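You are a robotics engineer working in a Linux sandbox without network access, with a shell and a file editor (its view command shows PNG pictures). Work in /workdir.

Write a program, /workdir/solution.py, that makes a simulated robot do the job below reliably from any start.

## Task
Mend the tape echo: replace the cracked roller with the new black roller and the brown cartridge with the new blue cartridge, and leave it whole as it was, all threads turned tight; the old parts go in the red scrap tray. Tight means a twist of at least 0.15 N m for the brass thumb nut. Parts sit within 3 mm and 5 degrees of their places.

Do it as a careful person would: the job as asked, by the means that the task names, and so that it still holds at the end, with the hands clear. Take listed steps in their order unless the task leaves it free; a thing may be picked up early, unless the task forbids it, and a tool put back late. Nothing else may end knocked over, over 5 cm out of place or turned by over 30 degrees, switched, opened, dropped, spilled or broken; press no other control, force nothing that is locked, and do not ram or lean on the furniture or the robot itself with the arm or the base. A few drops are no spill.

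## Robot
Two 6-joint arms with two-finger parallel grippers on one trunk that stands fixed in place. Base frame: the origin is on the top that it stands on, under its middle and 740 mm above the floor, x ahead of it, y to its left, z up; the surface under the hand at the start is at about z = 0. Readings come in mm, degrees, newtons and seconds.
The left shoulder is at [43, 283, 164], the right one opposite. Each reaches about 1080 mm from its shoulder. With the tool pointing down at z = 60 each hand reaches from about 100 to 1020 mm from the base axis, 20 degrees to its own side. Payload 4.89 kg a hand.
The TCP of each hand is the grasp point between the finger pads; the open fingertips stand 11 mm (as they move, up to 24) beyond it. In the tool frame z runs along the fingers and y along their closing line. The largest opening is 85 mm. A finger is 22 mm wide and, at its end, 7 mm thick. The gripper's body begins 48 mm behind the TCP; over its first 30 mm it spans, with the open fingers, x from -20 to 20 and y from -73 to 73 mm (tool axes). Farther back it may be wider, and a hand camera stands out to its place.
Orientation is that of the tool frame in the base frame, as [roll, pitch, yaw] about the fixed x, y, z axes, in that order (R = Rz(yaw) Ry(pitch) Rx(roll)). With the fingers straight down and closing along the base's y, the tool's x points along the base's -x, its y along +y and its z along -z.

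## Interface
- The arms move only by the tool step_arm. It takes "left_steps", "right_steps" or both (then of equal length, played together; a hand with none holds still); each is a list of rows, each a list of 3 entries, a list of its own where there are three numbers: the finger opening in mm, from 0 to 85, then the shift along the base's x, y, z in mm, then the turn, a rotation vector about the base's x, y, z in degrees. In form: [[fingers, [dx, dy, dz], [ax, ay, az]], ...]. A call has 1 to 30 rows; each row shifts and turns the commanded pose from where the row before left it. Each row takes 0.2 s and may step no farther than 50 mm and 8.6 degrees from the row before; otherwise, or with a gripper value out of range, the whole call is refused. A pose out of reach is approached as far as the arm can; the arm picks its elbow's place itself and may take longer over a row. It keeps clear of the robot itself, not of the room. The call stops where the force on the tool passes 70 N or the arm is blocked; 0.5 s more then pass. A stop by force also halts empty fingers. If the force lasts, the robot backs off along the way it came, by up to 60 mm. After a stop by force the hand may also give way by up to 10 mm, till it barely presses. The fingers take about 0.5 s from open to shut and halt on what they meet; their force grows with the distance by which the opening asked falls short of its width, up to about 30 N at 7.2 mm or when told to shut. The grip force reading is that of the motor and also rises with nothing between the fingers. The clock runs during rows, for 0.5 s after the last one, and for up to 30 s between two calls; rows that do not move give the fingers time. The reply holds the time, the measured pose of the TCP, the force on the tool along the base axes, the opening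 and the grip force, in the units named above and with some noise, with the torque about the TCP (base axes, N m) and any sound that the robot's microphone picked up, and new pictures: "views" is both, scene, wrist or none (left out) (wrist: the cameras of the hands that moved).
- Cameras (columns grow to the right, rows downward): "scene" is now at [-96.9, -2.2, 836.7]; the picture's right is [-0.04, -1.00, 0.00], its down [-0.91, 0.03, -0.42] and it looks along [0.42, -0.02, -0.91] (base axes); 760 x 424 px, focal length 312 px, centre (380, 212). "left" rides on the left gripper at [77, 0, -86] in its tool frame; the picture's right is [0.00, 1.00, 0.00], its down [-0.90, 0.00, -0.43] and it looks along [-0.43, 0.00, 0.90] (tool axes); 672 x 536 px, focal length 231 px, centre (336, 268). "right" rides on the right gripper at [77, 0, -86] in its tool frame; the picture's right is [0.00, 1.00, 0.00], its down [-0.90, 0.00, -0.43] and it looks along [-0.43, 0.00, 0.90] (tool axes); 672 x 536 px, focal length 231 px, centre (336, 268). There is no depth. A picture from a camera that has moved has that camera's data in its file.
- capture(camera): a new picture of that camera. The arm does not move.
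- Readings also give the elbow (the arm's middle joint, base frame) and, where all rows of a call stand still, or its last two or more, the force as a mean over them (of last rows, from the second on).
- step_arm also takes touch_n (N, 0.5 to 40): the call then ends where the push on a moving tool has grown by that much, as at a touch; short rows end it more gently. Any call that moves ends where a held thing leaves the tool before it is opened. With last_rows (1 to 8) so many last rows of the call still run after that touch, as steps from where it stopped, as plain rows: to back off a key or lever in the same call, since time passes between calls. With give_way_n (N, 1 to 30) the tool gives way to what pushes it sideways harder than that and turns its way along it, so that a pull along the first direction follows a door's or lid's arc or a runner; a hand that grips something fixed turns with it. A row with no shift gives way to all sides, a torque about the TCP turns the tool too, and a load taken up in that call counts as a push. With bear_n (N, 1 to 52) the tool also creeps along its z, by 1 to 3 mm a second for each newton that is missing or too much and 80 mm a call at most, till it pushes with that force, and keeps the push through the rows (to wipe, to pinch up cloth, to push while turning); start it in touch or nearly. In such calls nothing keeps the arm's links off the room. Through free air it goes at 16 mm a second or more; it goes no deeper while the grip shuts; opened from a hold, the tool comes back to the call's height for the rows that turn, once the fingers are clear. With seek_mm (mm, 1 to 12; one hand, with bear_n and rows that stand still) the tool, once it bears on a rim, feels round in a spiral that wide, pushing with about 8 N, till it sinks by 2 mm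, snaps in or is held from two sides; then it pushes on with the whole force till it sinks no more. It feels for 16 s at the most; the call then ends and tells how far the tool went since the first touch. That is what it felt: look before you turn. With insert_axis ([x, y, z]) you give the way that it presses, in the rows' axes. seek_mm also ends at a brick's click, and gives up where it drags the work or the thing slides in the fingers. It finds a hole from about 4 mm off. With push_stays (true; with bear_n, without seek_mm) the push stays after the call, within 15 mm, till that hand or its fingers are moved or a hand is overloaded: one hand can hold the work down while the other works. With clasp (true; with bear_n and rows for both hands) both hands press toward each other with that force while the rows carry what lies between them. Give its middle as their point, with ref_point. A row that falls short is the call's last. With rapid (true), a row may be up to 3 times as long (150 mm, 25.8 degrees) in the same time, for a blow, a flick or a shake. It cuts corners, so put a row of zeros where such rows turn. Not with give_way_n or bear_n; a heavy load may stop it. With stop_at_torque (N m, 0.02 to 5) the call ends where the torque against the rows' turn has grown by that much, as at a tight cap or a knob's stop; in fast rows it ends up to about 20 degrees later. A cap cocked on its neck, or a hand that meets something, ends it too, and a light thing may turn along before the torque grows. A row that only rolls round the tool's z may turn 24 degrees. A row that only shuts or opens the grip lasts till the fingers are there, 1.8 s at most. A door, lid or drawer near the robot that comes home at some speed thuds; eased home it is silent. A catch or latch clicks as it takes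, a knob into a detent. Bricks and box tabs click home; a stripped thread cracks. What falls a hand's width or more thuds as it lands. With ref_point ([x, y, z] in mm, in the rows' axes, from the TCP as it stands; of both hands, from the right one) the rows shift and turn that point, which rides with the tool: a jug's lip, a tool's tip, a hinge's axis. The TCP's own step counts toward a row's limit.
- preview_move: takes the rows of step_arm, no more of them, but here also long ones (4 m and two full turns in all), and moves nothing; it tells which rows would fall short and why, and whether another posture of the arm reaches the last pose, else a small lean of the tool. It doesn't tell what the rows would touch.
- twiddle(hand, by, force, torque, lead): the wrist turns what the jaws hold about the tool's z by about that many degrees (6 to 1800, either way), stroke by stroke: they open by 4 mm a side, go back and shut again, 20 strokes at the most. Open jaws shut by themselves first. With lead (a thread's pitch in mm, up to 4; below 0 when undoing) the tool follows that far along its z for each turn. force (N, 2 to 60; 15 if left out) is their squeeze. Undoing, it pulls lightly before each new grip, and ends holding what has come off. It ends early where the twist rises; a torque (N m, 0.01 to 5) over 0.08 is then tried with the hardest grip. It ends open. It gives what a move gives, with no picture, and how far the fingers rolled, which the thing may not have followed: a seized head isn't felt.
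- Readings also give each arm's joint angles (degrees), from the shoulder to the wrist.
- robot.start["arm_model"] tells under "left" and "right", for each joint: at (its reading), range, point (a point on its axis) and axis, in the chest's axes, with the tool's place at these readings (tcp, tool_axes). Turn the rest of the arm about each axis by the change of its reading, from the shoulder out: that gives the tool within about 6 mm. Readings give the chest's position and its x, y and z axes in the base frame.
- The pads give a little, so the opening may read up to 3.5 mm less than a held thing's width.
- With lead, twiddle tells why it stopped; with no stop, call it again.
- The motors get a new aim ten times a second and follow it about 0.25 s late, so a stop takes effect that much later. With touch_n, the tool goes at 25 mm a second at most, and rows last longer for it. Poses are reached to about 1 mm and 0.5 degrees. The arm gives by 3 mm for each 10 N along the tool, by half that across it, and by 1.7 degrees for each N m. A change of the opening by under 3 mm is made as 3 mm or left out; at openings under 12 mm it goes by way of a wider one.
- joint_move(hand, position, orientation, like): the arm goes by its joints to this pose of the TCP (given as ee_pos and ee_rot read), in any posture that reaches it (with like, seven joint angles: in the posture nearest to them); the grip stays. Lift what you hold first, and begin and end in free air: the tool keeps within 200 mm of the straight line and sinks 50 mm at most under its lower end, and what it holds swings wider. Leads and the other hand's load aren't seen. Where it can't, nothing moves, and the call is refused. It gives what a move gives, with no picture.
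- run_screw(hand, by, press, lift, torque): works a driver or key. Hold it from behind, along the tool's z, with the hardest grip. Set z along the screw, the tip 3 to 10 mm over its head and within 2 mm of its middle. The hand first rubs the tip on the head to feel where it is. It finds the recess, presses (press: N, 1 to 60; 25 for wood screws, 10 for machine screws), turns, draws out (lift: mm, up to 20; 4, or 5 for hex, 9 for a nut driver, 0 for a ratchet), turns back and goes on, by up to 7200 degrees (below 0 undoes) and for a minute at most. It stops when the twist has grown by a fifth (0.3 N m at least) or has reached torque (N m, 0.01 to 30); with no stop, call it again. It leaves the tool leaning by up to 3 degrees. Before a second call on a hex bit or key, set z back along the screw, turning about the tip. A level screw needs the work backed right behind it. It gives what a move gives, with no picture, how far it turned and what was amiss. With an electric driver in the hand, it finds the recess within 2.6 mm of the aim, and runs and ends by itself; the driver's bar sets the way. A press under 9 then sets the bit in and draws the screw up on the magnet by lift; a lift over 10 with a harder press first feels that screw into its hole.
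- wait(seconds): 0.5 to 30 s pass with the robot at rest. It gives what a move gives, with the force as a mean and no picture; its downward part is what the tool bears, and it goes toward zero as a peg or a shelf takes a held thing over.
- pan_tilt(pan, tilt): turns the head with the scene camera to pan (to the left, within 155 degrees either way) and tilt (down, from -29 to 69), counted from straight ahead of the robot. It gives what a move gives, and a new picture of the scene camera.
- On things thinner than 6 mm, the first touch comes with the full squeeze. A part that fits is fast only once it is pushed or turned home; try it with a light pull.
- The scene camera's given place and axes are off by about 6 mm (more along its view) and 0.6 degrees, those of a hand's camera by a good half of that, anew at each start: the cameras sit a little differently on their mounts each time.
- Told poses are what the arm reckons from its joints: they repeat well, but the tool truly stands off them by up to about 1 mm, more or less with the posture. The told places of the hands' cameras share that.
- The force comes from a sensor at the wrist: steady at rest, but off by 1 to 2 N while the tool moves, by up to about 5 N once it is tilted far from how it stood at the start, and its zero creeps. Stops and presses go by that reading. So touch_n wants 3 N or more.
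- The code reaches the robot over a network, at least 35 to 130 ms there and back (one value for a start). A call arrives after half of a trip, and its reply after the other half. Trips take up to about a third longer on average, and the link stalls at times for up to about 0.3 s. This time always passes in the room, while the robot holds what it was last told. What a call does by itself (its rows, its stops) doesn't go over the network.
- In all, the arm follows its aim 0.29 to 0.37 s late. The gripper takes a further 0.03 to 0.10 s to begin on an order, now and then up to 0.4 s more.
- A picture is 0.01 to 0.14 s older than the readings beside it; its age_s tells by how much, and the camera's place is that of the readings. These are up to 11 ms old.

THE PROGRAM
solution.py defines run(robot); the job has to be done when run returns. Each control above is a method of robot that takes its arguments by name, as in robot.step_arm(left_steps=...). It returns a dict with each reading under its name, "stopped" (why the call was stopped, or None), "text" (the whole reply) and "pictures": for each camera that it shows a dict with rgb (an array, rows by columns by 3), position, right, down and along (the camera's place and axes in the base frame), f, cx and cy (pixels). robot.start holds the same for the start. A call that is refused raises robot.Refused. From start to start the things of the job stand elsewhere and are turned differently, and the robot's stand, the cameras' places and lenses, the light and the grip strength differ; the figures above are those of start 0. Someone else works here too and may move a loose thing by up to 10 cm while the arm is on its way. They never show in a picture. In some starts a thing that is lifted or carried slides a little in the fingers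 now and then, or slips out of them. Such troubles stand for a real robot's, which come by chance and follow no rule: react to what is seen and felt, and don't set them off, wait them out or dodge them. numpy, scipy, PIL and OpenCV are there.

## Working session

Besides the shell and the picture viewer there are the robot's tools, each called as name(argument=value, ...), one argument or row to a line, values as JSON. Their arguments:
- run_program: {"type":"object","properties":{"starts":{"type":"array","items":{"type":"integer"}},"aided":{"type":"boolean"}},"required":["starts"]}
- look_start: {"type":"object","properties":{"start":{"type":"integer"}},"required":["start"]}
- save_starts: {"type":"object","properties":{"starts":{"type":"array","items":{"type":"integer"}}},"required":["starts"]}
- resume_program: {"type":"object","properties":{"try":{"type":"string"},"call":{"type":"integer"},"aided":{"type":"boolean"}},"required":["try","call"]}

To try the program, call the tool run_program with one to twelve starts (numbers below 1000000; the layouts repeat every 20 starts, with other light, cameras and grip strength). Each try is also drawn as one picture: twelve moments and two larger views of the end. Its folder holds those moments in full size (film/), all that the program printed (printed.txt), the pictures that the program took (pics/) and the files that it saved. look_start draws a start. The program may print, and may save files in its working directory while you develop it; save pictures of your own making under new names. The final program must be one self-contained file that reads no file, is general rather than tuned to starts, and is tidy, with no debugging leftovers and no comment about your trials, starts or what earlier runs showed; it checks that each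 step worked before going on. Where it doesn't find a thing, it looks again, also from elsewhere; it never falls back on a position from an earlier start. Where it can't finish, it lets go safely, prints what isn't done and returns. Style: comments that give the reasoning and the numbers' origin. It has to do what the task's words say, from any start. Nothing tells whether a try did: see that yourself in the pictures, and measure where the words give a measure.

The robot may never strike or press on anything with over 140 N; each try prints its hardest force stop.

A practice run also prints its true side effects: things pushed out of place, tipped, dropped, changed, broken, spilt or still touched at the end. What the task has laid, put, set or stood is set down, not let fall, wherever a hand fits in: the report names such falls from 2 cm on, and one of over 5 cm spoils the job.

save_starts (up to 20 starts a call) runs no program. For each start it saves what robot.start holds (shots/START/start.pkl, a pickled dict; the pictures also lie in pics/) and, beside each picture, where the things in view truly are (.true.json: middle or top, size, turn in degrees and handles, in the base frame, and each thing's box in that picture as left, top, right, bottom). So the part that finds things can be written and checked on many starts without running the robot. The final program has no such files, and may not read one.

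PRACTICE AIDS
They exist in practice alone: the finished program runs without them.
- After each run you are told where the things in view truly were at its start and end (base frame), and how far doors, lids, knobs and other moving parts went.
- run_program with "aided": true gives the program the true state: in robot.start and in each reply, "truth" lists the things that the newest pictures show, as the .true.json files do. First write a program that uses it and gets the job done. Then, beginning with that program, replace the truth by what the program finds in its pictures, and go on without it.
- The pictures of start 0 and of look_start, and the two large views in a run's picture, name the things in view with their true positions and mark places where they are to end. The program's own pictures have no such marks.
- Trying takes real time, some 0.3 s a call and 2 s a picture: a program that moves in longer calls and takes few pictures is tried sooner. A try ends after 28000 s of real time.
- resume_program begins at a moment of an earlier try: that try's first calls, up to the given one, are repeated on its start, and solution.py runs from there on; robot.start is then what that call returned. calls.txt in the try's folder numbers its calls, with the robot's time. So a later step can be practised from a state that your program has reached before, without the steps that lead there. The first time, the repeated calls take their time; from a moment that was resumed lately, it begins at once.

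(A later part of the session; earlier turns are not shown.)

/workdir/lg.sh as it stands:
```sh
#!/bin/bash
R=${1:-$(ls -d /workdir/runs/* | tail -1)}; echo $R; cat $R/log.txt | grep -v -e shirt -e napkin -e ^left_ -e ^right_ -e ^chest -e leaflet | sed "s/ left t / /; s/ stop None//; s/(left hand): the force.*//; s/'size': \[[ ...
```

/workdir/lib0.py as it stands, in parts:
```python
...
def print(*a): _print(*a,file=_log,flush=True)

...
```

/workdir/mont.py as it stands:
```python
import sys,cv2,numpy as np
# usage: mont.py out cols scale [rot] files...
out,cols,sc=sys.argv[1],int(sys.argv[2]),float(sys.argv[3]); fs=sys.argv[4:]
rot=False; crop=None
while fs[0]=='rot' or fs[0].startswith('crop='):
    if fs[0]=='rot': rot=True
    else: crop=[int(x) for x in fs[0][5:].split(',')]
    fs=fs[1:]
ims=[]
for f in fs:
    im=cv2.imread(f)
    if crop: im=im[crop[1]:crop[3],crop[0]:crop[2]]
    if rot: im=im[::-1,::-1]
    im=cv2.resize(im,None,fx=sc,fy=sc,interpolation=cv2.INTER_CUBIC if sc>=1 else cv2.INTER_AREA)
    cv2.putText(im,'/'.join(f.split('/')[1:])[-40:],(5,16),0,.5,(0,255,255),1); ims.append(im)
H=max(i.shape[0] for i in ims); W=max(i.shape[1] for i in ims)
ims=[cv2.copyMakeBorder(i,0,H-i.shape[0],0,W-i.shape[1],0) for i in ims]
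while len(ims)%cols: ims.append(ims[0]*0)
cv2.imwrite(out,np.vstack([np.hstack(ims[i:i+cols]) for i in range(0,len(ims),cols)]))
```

run_program(
  starts=[1],
  aided=true,
)

```text
start 1: the program ran to its end; ended at 201 s after 278 calls; force stops 0; side effects: none; picture: runs/020_start1/film.png
truly, at the start (base frame, mm): green tape echo middle [268.0, -62.0, 65.0], turned -102.0 degrees; new black roller middle [335.0, 162.0, 15.0], turned 32.0 degrees; blue cartridge middle [316.0, 256.0, 18.0], turned -9.0 degrees; cream head cover middle [295.0, -68.0, 107.0], turned -102.0 degrees; brass thumb nut middle [313.0, 15.0, 122.0], turned -102.0 degrees; brass thumb nut middle [277.0, -151.0, 122.0], turned -102.0 degrees; scrap tray top [255.0, -328.0, 4.0], turned -89.0 degrees; green t-shirt middle [516.0, -447.0, 34.0], its own corners (two of the hem, then the upper outer ends) [[447.0, -447.0, 2.0], [504.0, -447.0, 1.0], [545.0, -541.0, 1.0], [457.0, -365.0, 5.0]], the middle of its top edge [607.0, -452.0, 2.0], 21% lying open; tape echo leaflet middle [530.0, -70.0, 133.0], turned -90.0 degrees; napkin middle [532.0, 312.0, 18.0], its own corners [[556.0, 421.0, 1.0], [512.0, 339.0, 2.0], [496.0, 180.0, 1.0], [584.0, 289.0, 1.0]], 26% lying open
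truly, at the end (base frame, mm): green tape echo middle [268.0, -62.0, 65.0], turned -102.0 degrees; new black roller middle [335.0, 162.0, 15.0], turned 32.0 degrees; blue cartridge middle [316.0, 256.0, 18.0], turned -9.0 degrees; cream head cover middle [295.0, -68.0, 107.0], turned -102.0 degrees; brass thumb nut middle [313.0, 15.0, 123.0], turned -99.0 degrees; brass thumb nut middle [277.0, -151.0, 122.0], turned -102.0 degrees; scrap tray top [255.0, -328.0, 4.0], turned -89.0 degrees; spares board middle [297.0, 189.0, 4.0], turned -94.0 degrees; tape echo leaflet middle [530.0, -70.0, 133.0], turned -90.0 degrees; red scrap tray middle [255.0, -328.0, 13.0], turned -89.0 degrees; napkin middle [532.0, 312.0, 18.0], its own corners [[556.0, 421.0, 1.0], [512.0, 339.0, 2.0], [496.0, 180.0, 1.0], [584.0, 289.0, 1.0]], 26% lying open
```

```bash
cd /workdir; ./lg.sh runs/020_start1 > /tmp/l.txt; grep -n "^{" /tmp/l.txt | cut -c1-900; grep "^L " /tmp/l.txt | head -3 | cut -c1-1200; grep -v -e '^L ' -e '^{' -e '^go' -e '^hand' /tmp/l.txt | cut -c1-330
```

```text
6:{'stopped': None, 'text': 'every row is in reach', 'every row is in reach': '', 'truth': [{'green tape echo', [268, -62, 65], 'yaw': -102, 'tilt': 0, 'foot_top_z': [0, 130]}, {'name': 'new black roller', 'centre': [335, 162, 15], 'size': [25, 24, 13], 'yaw': 32, 'tilt': 0, 'foot_top_z': [8, 21]}, {'name': 'blue cartridge', 'centre': [316, 256, 18], 'size': [50, 66, 20], 'yaw': -9, 'tilt': 0, 'foot_top_z': [8, 28]}, {'name': 'cream head cover', 'centre': [295, -68, 107], 'size': [200, 100, 54], 'yaw': -102, 'tilt': 0, 'foot_top_z': [80, 134]}, {'name': 'brass thumb nut', 'centre': [313, 15, 122], 'size': [26, 26, 13], 'yaw': -102, 'tilt': 0, 'foot_top_z': [116, 129]}, {'name': 'brass thumb nut', 'centre':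 [277, -151, 122], 'size': [26, 26, 13], 'yaw': -102, 'tilt': 0, 'foot_top_z': [116, 129]}, {'name': 'scrap tray', 'top': [255, -328, 4], 'size': [144, 114], 'yaw': -89}], 'pictures': {
7:{'stopped': None, 'text': "left hand would fall short: row 1, 2 (row 1: the arm would meet the robot's body; short by 22 mm and 0 degrees; no clear posture reaches the last pose from here; it does with the tool turned by [0, 30, 0] degrees about the base axes)", 'left hand would fall short': "row 1, 2 (row 1: the arm would meet the robot's body; short by 22 mm and 0 degrees; no clear posture reaches the last pose from here; it does with the tool turned by [0, 30, 0] degrees about the base axes)", 'truth': [{'green tape echo', [268, -62, 65], 'yaw': -102, 'tilt': 0, 'foot_top_z': [0, 130]}, {'name': 'new black roller', 'centre': [335, 162, 15], 'size': [25, 24, 13], 'yaw': 32, 'tilt': 0, 'foot_top_z': [8, 21]}, {'name': 'blue cartridge', 'centre': [316, 256, 18], 'size': [50, 66, 20], 'yaw': -9, 'tilt': 0, 'foot_top_z': [8, 28]}, {'name': 'cream head cover', 'centre': [295, -68, 107], '
L 0 150 ["left hand would fall short: row 2, 3, 4 (row 2: the arm would meet the robot's body; short by 5 mm and 0 degrees; no clear posture reaches the las", "left hand would fall short: row 2, 3, 4 (row 2: the arm would meet the robot's body; short by 6 mm and 1 degrees; no clear posture reaches the las", "left hand would fall short: row 2, 3, 4 (row 2: the arm would meet the robot's body; short by 6 mm and 1 degrees; no clear posture reaches the las", "left hand would fall short: row 2, 3, 4 (row 2: the arm would meet the robot's body; short by 5 mm and 2 degrees; no clear posture reaches the las", "left hand would fall short: row 4 (row 4: the arm would meet the robot's body; short by 39 mm and 0 degrees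; no clear posture reaches the last pos", "left hand would fall short: row 3, 4 (row 3: the arm would meet the robot's body; short by 27 mm and 0 degrees; another posture of the arm reaches", "left hand would fall short: row 4 (row 4: the arm would meet the robot's body; short by 39 mm and 0 degrees; no clear posture reaches the last pos"]
L 0 175 ["left hand would fall short: row 3, 4 (row 3: the arm would meet the robot's body; short by 59 mm and 0 degrees; no clear posture reaches the last ", "left hand would fall short: row 3, 4 (row 3: the arm would meet the robot's body; short by 59 mm and 0 degrees; no clear posture reaches the last ", "left hand would fall short: row 3, 4 (row 3: the arm would meet the robot's body; short by 59 mm and 0 degrees; no clear posture reaches the last ", "left hand would fall short: row 3, 4 (row 3: the arm would meet the robot's body; short by 59 mm and 0 degrees; no clear posture reaches the last ", "every row is in reach", "every row is in reach", "every row is in reach"]
L 0 200 ["left hand would fall short: row 4 (row 4: the arm would meet the robot's body; short by 41 mm and 0 degrees; no clear posture reaches the last pos", "left hand would fall short: row 4 (row 4: the arm would meet the robot's body; short by 41 mm and 0 degrees; no clear posture reaches the last pos", "left hand would fall short: row 4 (row 4: the arm would meet the robot's body; short by 41 mm and 0 degrees; no clear posture reaches the last pos", "left hand would fall short: row 4 (row 4: the arm would meet the robot's body; short by 41 mm and 0 degrees; no clear posture reaches the last pos", "every row is in reach", "every row is in reach", "every row is in reach"]
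runs/020_start1
    T {'brass thumb nut', [313, 15, 123], 'yaw': -83, 'tilt': 0, 'foot_top_z': [116, 129]}
    T {'brass thumb nut', [277, -151, 122], 'yaw': -102, 'tilt': 0, 'foot_top_z': [116, 129]}
loosen [-0.11, 0.02, 0.03, 0.01, -0.04, -0.04, 0.01, -0.04, -0.02, -0.04] 25.9 27
roll 60 73.5 [312.8, 14.1, 142.6] [179.9, -0.2, -111.9] F [0.7, -4.3, 0.8] T [-0.01, 0.04, -0.05] w 25.9 26.3
     j6 109.8 [280, -60]
twiddle {'by': 200, 'force': 30, 'torque': 0.2, 'lead': 0.8} 93.2 [313.3, 14.8, 142] [-179.9, 0.1, 76.5] F [0.2, -0.1, 0.8] T [0.02, 0.04, -0.02] w 37.9 0.1 stop the twist at the wrist rose to the torque asked for
     >> ['fingers rolled: 80', 'strokes: 3', 'stopped: the twist at the wrist rose to the torque asked for']
    T {'brass thumb nut', [313, 15, 122], 'yaw': -118, 'tilt': 0, 'foot_top_z': [116, 129]}
    T {'brass thumb nut', [277, -151, 122], 'yaw': -102, 'tilt': 0, 'foot_top_z': [116, 129]}
    T {'brass thumb nut', [313, 15, 122], 'yaw': -106, 'tilt': 0, 'foot_top_z': [116, 129]}
    T {'brass thumb nut', [277, -151, 122], 'yaw': -102, 'tilt': 0, 'foot_top_z': [116, 129]}
loosen [0.08, 0.11, -0.22, -0.21, -0.19, -0.12, -0.19, -0.21, -0.18, -0.09] 24 26.8
roll 60 112.8 [313.1, 14.4, 142] [180, 0, -111.9] F [0.2, 0.1, 1.3] T [-0.02, -0.02, -0.04] w 24 26.6
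     j6 109.8 [280, -60]
twiddle {'by': 200, 'force': 30, 'torque': 0.3, 'lead': 0.8} 132.2 [312.9, 14.9, 141.7] [-180, 0.1, 72.3] F [0.3, -0.2, 0.1] T [0.04, 0.04, -0.01] w 38.4 0.1 stop the twist at the wrist rose to the torque asked for
     >> ['fingers rolled: 80', 'strokes: 3', 'stopped: the twist at the wrist rose to the torque asked for']
    T {'brass thumb nut', [313, 15, 122], 'yaw': -130, 'tilt': 0, 'foot_top_z': [116, 129]}
    T {'brass thumb nut', [277, -151, 122], 'yaw': -102, 'tilt': 0, 'foot_top_z': [116, 129]}
    T {'brass thumb nut', [313, 15, 122], 'yaw': -125, 'tilt': 0, 'foot_top_z': [116, 129]}
    T {'brass thumb nut', [277, -151, 122], 'yaw': -102, 'tilt': 0, 'foot_top_z': [116, 129]}
loosen [-0.21, -0.27, -0.32, -0.22, -0.09, -0.18, -0.25, -0.18, -0.21, -0.17] 25.9 27.2
roll 60 152.8 [313, 14.7, 143.5] [180, 0, -112.2] F [-0.3, 0.7, 0.3] T [-0.09, -0.08, -0.06] w 24 26.7
     j6 109.5 [280, -60]
roll -60 160.8 [313, 15.2, 142.7] [180, 0, 108.5] F [0.5, -0.2, 0.9] T [0.03, 0.04, 0.33] w 25.2 26.7
     j6 -29.8 [140, -200]
twist 163 [313, 15.3, 142.8] [-180, 0, 105] F [-0.4, 1.2, 1] T [0.01, -0.12, 0.11] w 25.6 26.3
twist 164.3 [313, 15.3, 142.9] [179.9, 0, 102.3] F [0.7, -0.6, 0.8] T [0.03, 0.12, 0.22] w 25.6 26.3
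twist 165.7 [313, 15.3, 143] [179.9, 0, 99.2] F [0.5, -0.7, 0.5] T [0.08, -0.15, 0.15] w 25.9 26.8
twist 167 [313, 15.3, 143.1] [179.9, 0, 96.3] F [0.8, 0.2, 0.2] T [-0.02, 0.15, 0.16] w 25.9 26.9
twist 168.4 [313, 15.3, 143.2] [179.9, 0, 93.1] F [0.1, -0.2, 0.1] T [0.02, 0.07, 0.13] w 25.9 26.8
twist 169.7 [313, 15.4, 143.3] [179.9, 0, 90.2] F [0.4, 0.1, 0.3] T [0.02, -0.04, 0.09] w 25.9 27
twist 171.1 [312.8, 14.7, 143.3] [179.9, 0, 87.2] F [1.1, -0.8, 0.8] T [-0.05, -0.01, 0.02] w 25.6 26.3
twist 172.4 [312.8, 14.8, 143.4] [179.9, 0, 83.9] F [0.3, 0.3, 0.5] T [-0.05, 0.04, 0.06] w 25.6 27.3
twist 173.8 [312.8, 14.8, 143.5] [179.9, 0, 81.1] F [0.1, 0, 0.1] T [-0.02, -0.04, 0.03] w 25.2 26.4
twist 175.1 [312.8, 14.8, 143.6] [179.9, 0, 77.9] F [-0.7, 0.5, 0.3] T [-0.1, -0.11, -0.07] w 24.8 26.9
twist 177.3 [312.8, 14.8, 143.7] [179.8, 0, 74.5] F [-0.9, 0.5, 1.4] T [-0.06, -0.12, -0.19] w 24.4 26.7
twist 178.7 [312.7, 14.7, 143.6] [179.8, 0, 72.2] F [-1, 0.4, 3.8] T [-0.05, 0.08, 0.1] w 24 26.5
twist 180 [312.8, 14.8, 143.6] [179.9, 0, 69.4] F [-0.9, 2.2, 2.7] T [-0.15, 0.02, 0.28] w 24.4 26.6
    T {'brass thumb nut', [313, 15, 122], 'yaw': -131, 'tilt': 0, 'foot_top_z': [116, 129]}
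    T {'brass thumb nut', [277, -151, 122], 'yaw': -102, 'tilt': 0, 'foot_top_z': [116, 129]}
    T {'brass thumb nut', [313, 15, 122], 'yaw': -126, 'tilt': 0, 'foot_top_z': [116, 129]}
    T {'brass thumb nut', [277, -151, 122], 'yaw': -102, 'tilt': 0, 'foot_top_z': [116, 129]}
loosen [-0.13, -0.21, -0.26, -0.3, -0.26, -0.22, -0.16, -0.29, -0.26, -0.3] 25.6 26.8
roll 60 198.1 [313.1, 14.8, 143.5] [180, 0.1, 148.8] F [0.3, -0.5, 0.7] T [0.12, -0.01, -0.13] w 24 26.8
     j6 10.5 [180, -160]
278 201.0 s step_arm
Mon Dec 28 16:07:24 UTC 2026
```

```bash
cd /workdir; R=runs/020_start1; python3 mont.py v/a.png 3 0.9 rot $R/h{0,1,2,3,4}.png $R/hs1.png
```

```text
(no output)
```

View /workdir/v/a.png

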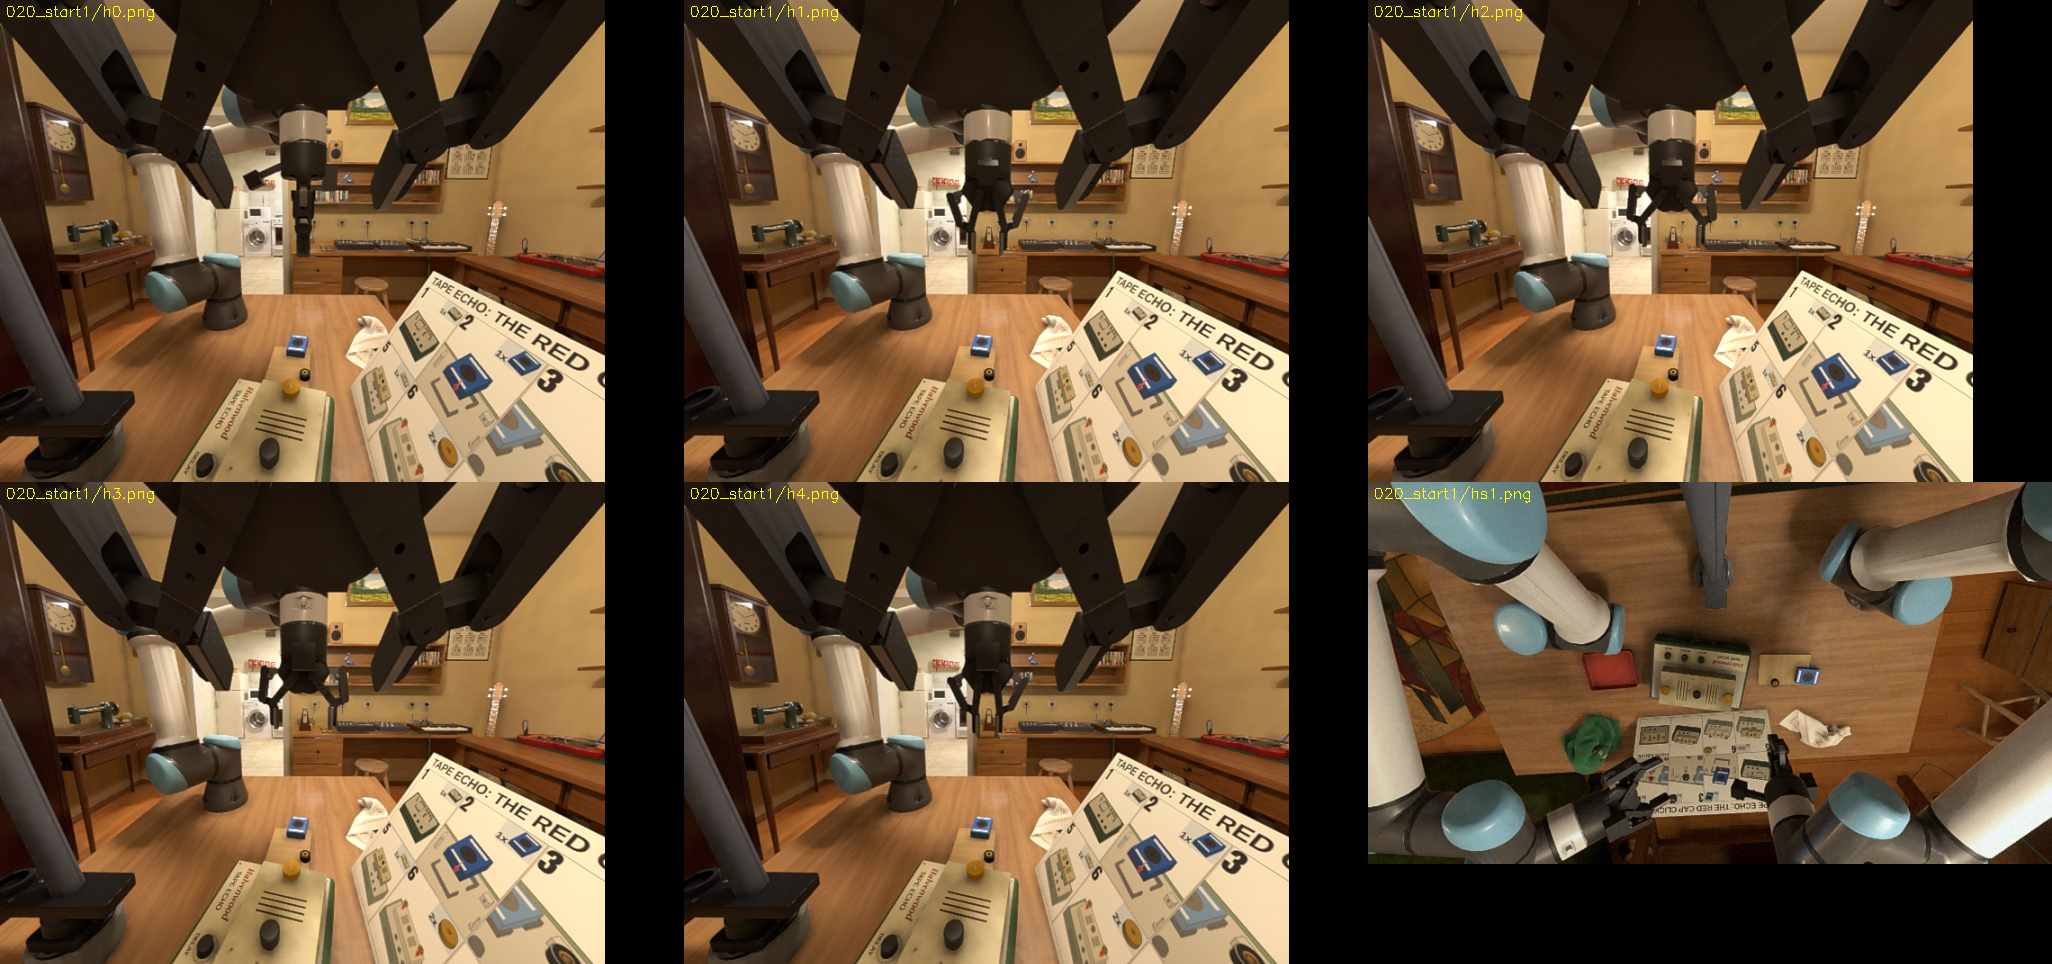

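```bash
cd /workdir; python3 - <<'E'
import json,re
for l in open('runs/020_start1/log.txt'):
    if l.startswith('L '):
        a=l.split(' ',3); o=json.loads(a[3])
        print(a[1],a[2],['ok' if 'every' in x else re.search(r'\(row (\d): (.{0,40}?);',x+';').group(1)+':'+('body' if 'body' in x else x[40:80])+re.search(r'short by (\d+)',x).group(1) for x in o])
E
python3 - <<'E'
import pickle,cv2,numpy as np
from scipy.spatial.transform import Rotation as Rot
out=[]
for n,ax in (('h0',0),('h1',1),('h2',1),('h4',1)):
    d=pickle.load(open('/workdir/runs/020_start1/%s.pkl'%n,'rb')); p=d['pic']; r=d['read']
    R=Rot.from_euler('xyz',r['left_ee_rot'],degrees=True).as_matrix(); t=np.array(r['left_ee_pos'])
    a,z=np.meshgrid(np.arange(-120,120,.6),np.arange(-300,40,.6))
    P=t+a[...,None]*R[:,ax]+z[...,None]*R[:,2]-p['position']
    u=p['cx']+p['f']*(P@p['right'])/(P@p['along']); v=p['cy']+p['f']*(P@p['down'])/(P@p['along'])
    im=cv2.remap(p['rgb'][...,::-1].copy(),u.astype('f4'),v.astype('f4'),cv2.INTER_CUBIC); im=(255*(im/255.)**.6).astype('u1')
    for k in range(-100,101,20): cv2.line(im,(int((k+120)/.6),0),(int((k+120)/.6),999),(0,255,0) if k else (0,0,255),1) if k%40==0 else 0
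    for k in range(-280,41,40): cv2.line(im,(0,int((k+300)/.6)),(999,int((k+300)/.6)),(0,255,0) if k else (0,0,255),1)
    out.append(im)
cv2.imwrite('/workdir/v/a.png',np.hstack(out))
E
```

```text
0 150 ['2:body5', '2:body6', '2:body6', '2:body5', '4:body39', '3:body27', '4:body39']
0 175 ['3:body59', '3:body59', '3:body59', '3:body59', 'ok', 'ok', 'ok']
0 200 ['4:body41', '4:body41', '4:body41', '4:body41', 'ok', 'ok', 'ok']
0 225 ['4:body24', '4:body24', '4:body24', '4:body24', 'ok', 'ok', 'ok']
0 250 ['ok', 'ok', 'ok', 'ok', 'ok', 'ok', 'ok']
0 280 ['ok', 'ok', 'ok', 'ok', 'ok', 'ok', 'ok']
-25 150 ['3:body80', '3:body76', '3:body74', '3:body89', 'ok', '3:body27', 'ok']
-25 175 ['3:body39', '3:body40', '3:body40', '3:body51', 'ok', 'ok', 'ok']
-25 200 ['4:body41', '4:body41', '4:body41', '4:body41', 'ok', 'ok', 'ok']
-25 225 ['4:body24', '4:body24', '4:body24', '4:body24', 'ok', 'ok', 'ok']
-25 250 ['ok', 'ok', 'ok', 'ok', 'ok', 'ok', 'ok']
-25 280 ['ok', 'ok', 'ok', 'ok', 'ok', 'ok', 'ok']
-50 150 ['3:body80', '3:body76', '3:body74', '3:body89', '4:body41', '3:body27', '4:body41']
-50 175 ['3:body39', '3:body40', '3:body40', '3:body51', 'ok', 'ok', 'ok']
-50 200 ['4:body41', '4:body41', '4:body41', '4:body41', 'ok', 'ok', 'ok']
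-50 225 ['4:body24', '4:body24', '4:body24', '4:body24', 'ok', 'ok', 'ok']
-50 250 ['ok', 'ok', 'ok', 'ok', 'ok', 'ok', 'ok']
-50 280 ['ok', 'ok', 'ok', 'ok', 'ok', 'ok', 'ok']
30 150 ['3:body96', '3:body96', '3:body96', '3:body100', '4:body30', '3:body40', '4:body30']
30 175 ['3:body39', '3:body39', '3:body39', '3:body70', 'ok', 'ok', 'ok']
30 200 ['4:body41', '4:body41', '4:body41', '3:body27', 'ok', 'ok', 'ok']
30 225 ['4:body24', '4:body24', '4:body24', '4:body24', 'ok', 'ok', 'ok']
30 250 ['ok', 'ok', 'ok', 'ok', 'ok', 'ok', 'ok']
30 280 ['ok', 'ok', 'ok', 'ok', 'ok', 'ok', 'ok']
```

View /workdir/v/a.png

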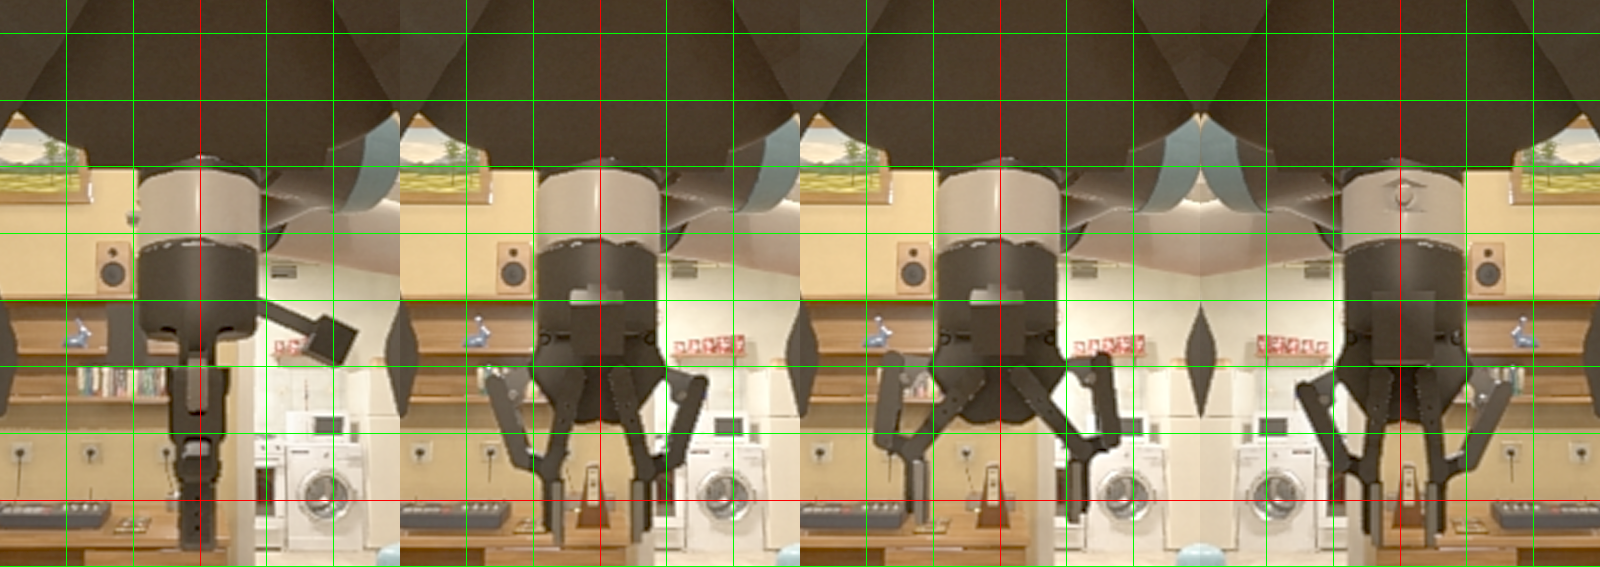

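```bash
cd /workdir; cat > ortho.py <<'E'
import pickle,cv2,numpy as np,sys
def load(f): return pickle.load(open(f,'rb'))
def ortho(p,T,z,ur,vr,res,cam=None):
    """picture rectified on the plane z of frame T; u up, v left"""
    u,v=np.meshgrid(np.arange(ur[1],ur[0],-res),np.arange(vr[1],vr[0],-res),indexing='ij')
    P=np.stack([u,v,0*u+z],-1)@T[:3,:3].T+T[:3,3]
    C=np.eye(4); C[:3,:3]=np.array([p['right'],p['down'],p['along']]).T; C[:3,3]=p['position']
    if cam is not None: C=C@cam
    Q=(P-C[:3,3])@C[:3,:3]
    return cv2.remap(np.ascontiguousarray(p['rgb'][...,::-1]),(p['cx']+p['f']*Q[...,0]/Q[...,2]).astype('f4'),(p['cy']+p['f']*Q[...,1]/Q[...,2]).astype('f4'),cv2.INTER_CUBIC)
def grid(im,ur,vr,res,step=20):
    for u in range(int(np.ceil(ur[0]/step))*step,int(ur[1])+1,step):
        r=int((ur[1]-u)/res); im[r:r+1,::6]=(255,0,255); cv2.putText(im,str(u),(0,r),0,.4,(0,255,255))
    for v in range(int(np.ceil(vr[0]/step))*step,int(vr[1])+1,step):
        c=int((vr[1]-v)/res); im[::6,c:c+1]=(255,0,255); cv2.putText(im,str(v),(c,12),0,.4,(0,255,255))
    return im
def echoT(tr):
    t=[t for t in tr if 'green tape' in t['name']][0]; a=np.radians(t['yaw']+90)
    T=np.eye(4); T[:2,:2]=[[np.cos(a),-np.sin(a)],[np.sin(a),np.cos(a)]]; T[:2,3]=t['centre'][:2]; return T
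E
python3 - <<'E'
from ortho import *
ur,vr,res=(-100,100),(-145,145),.3
o=[]
for f,z in (('runs/019_start2/cal_left6.pkl',80),('runs/019_start2/cal_left6.pkl',116),('runs/010_start0/e1.pkl',80),('runs/010_start0/e2.pkl',88)):
    d=load(f); o.append(grid(ortho(d['pic'],echoT(d['truth']),z,ur,vr,res),ur,vr,res))
cv2.imwrite('v/a.png',np.vstack([np.hstack(o[:2]),np.hstack(o[2:])]))
E
```

```text
(no output)
```

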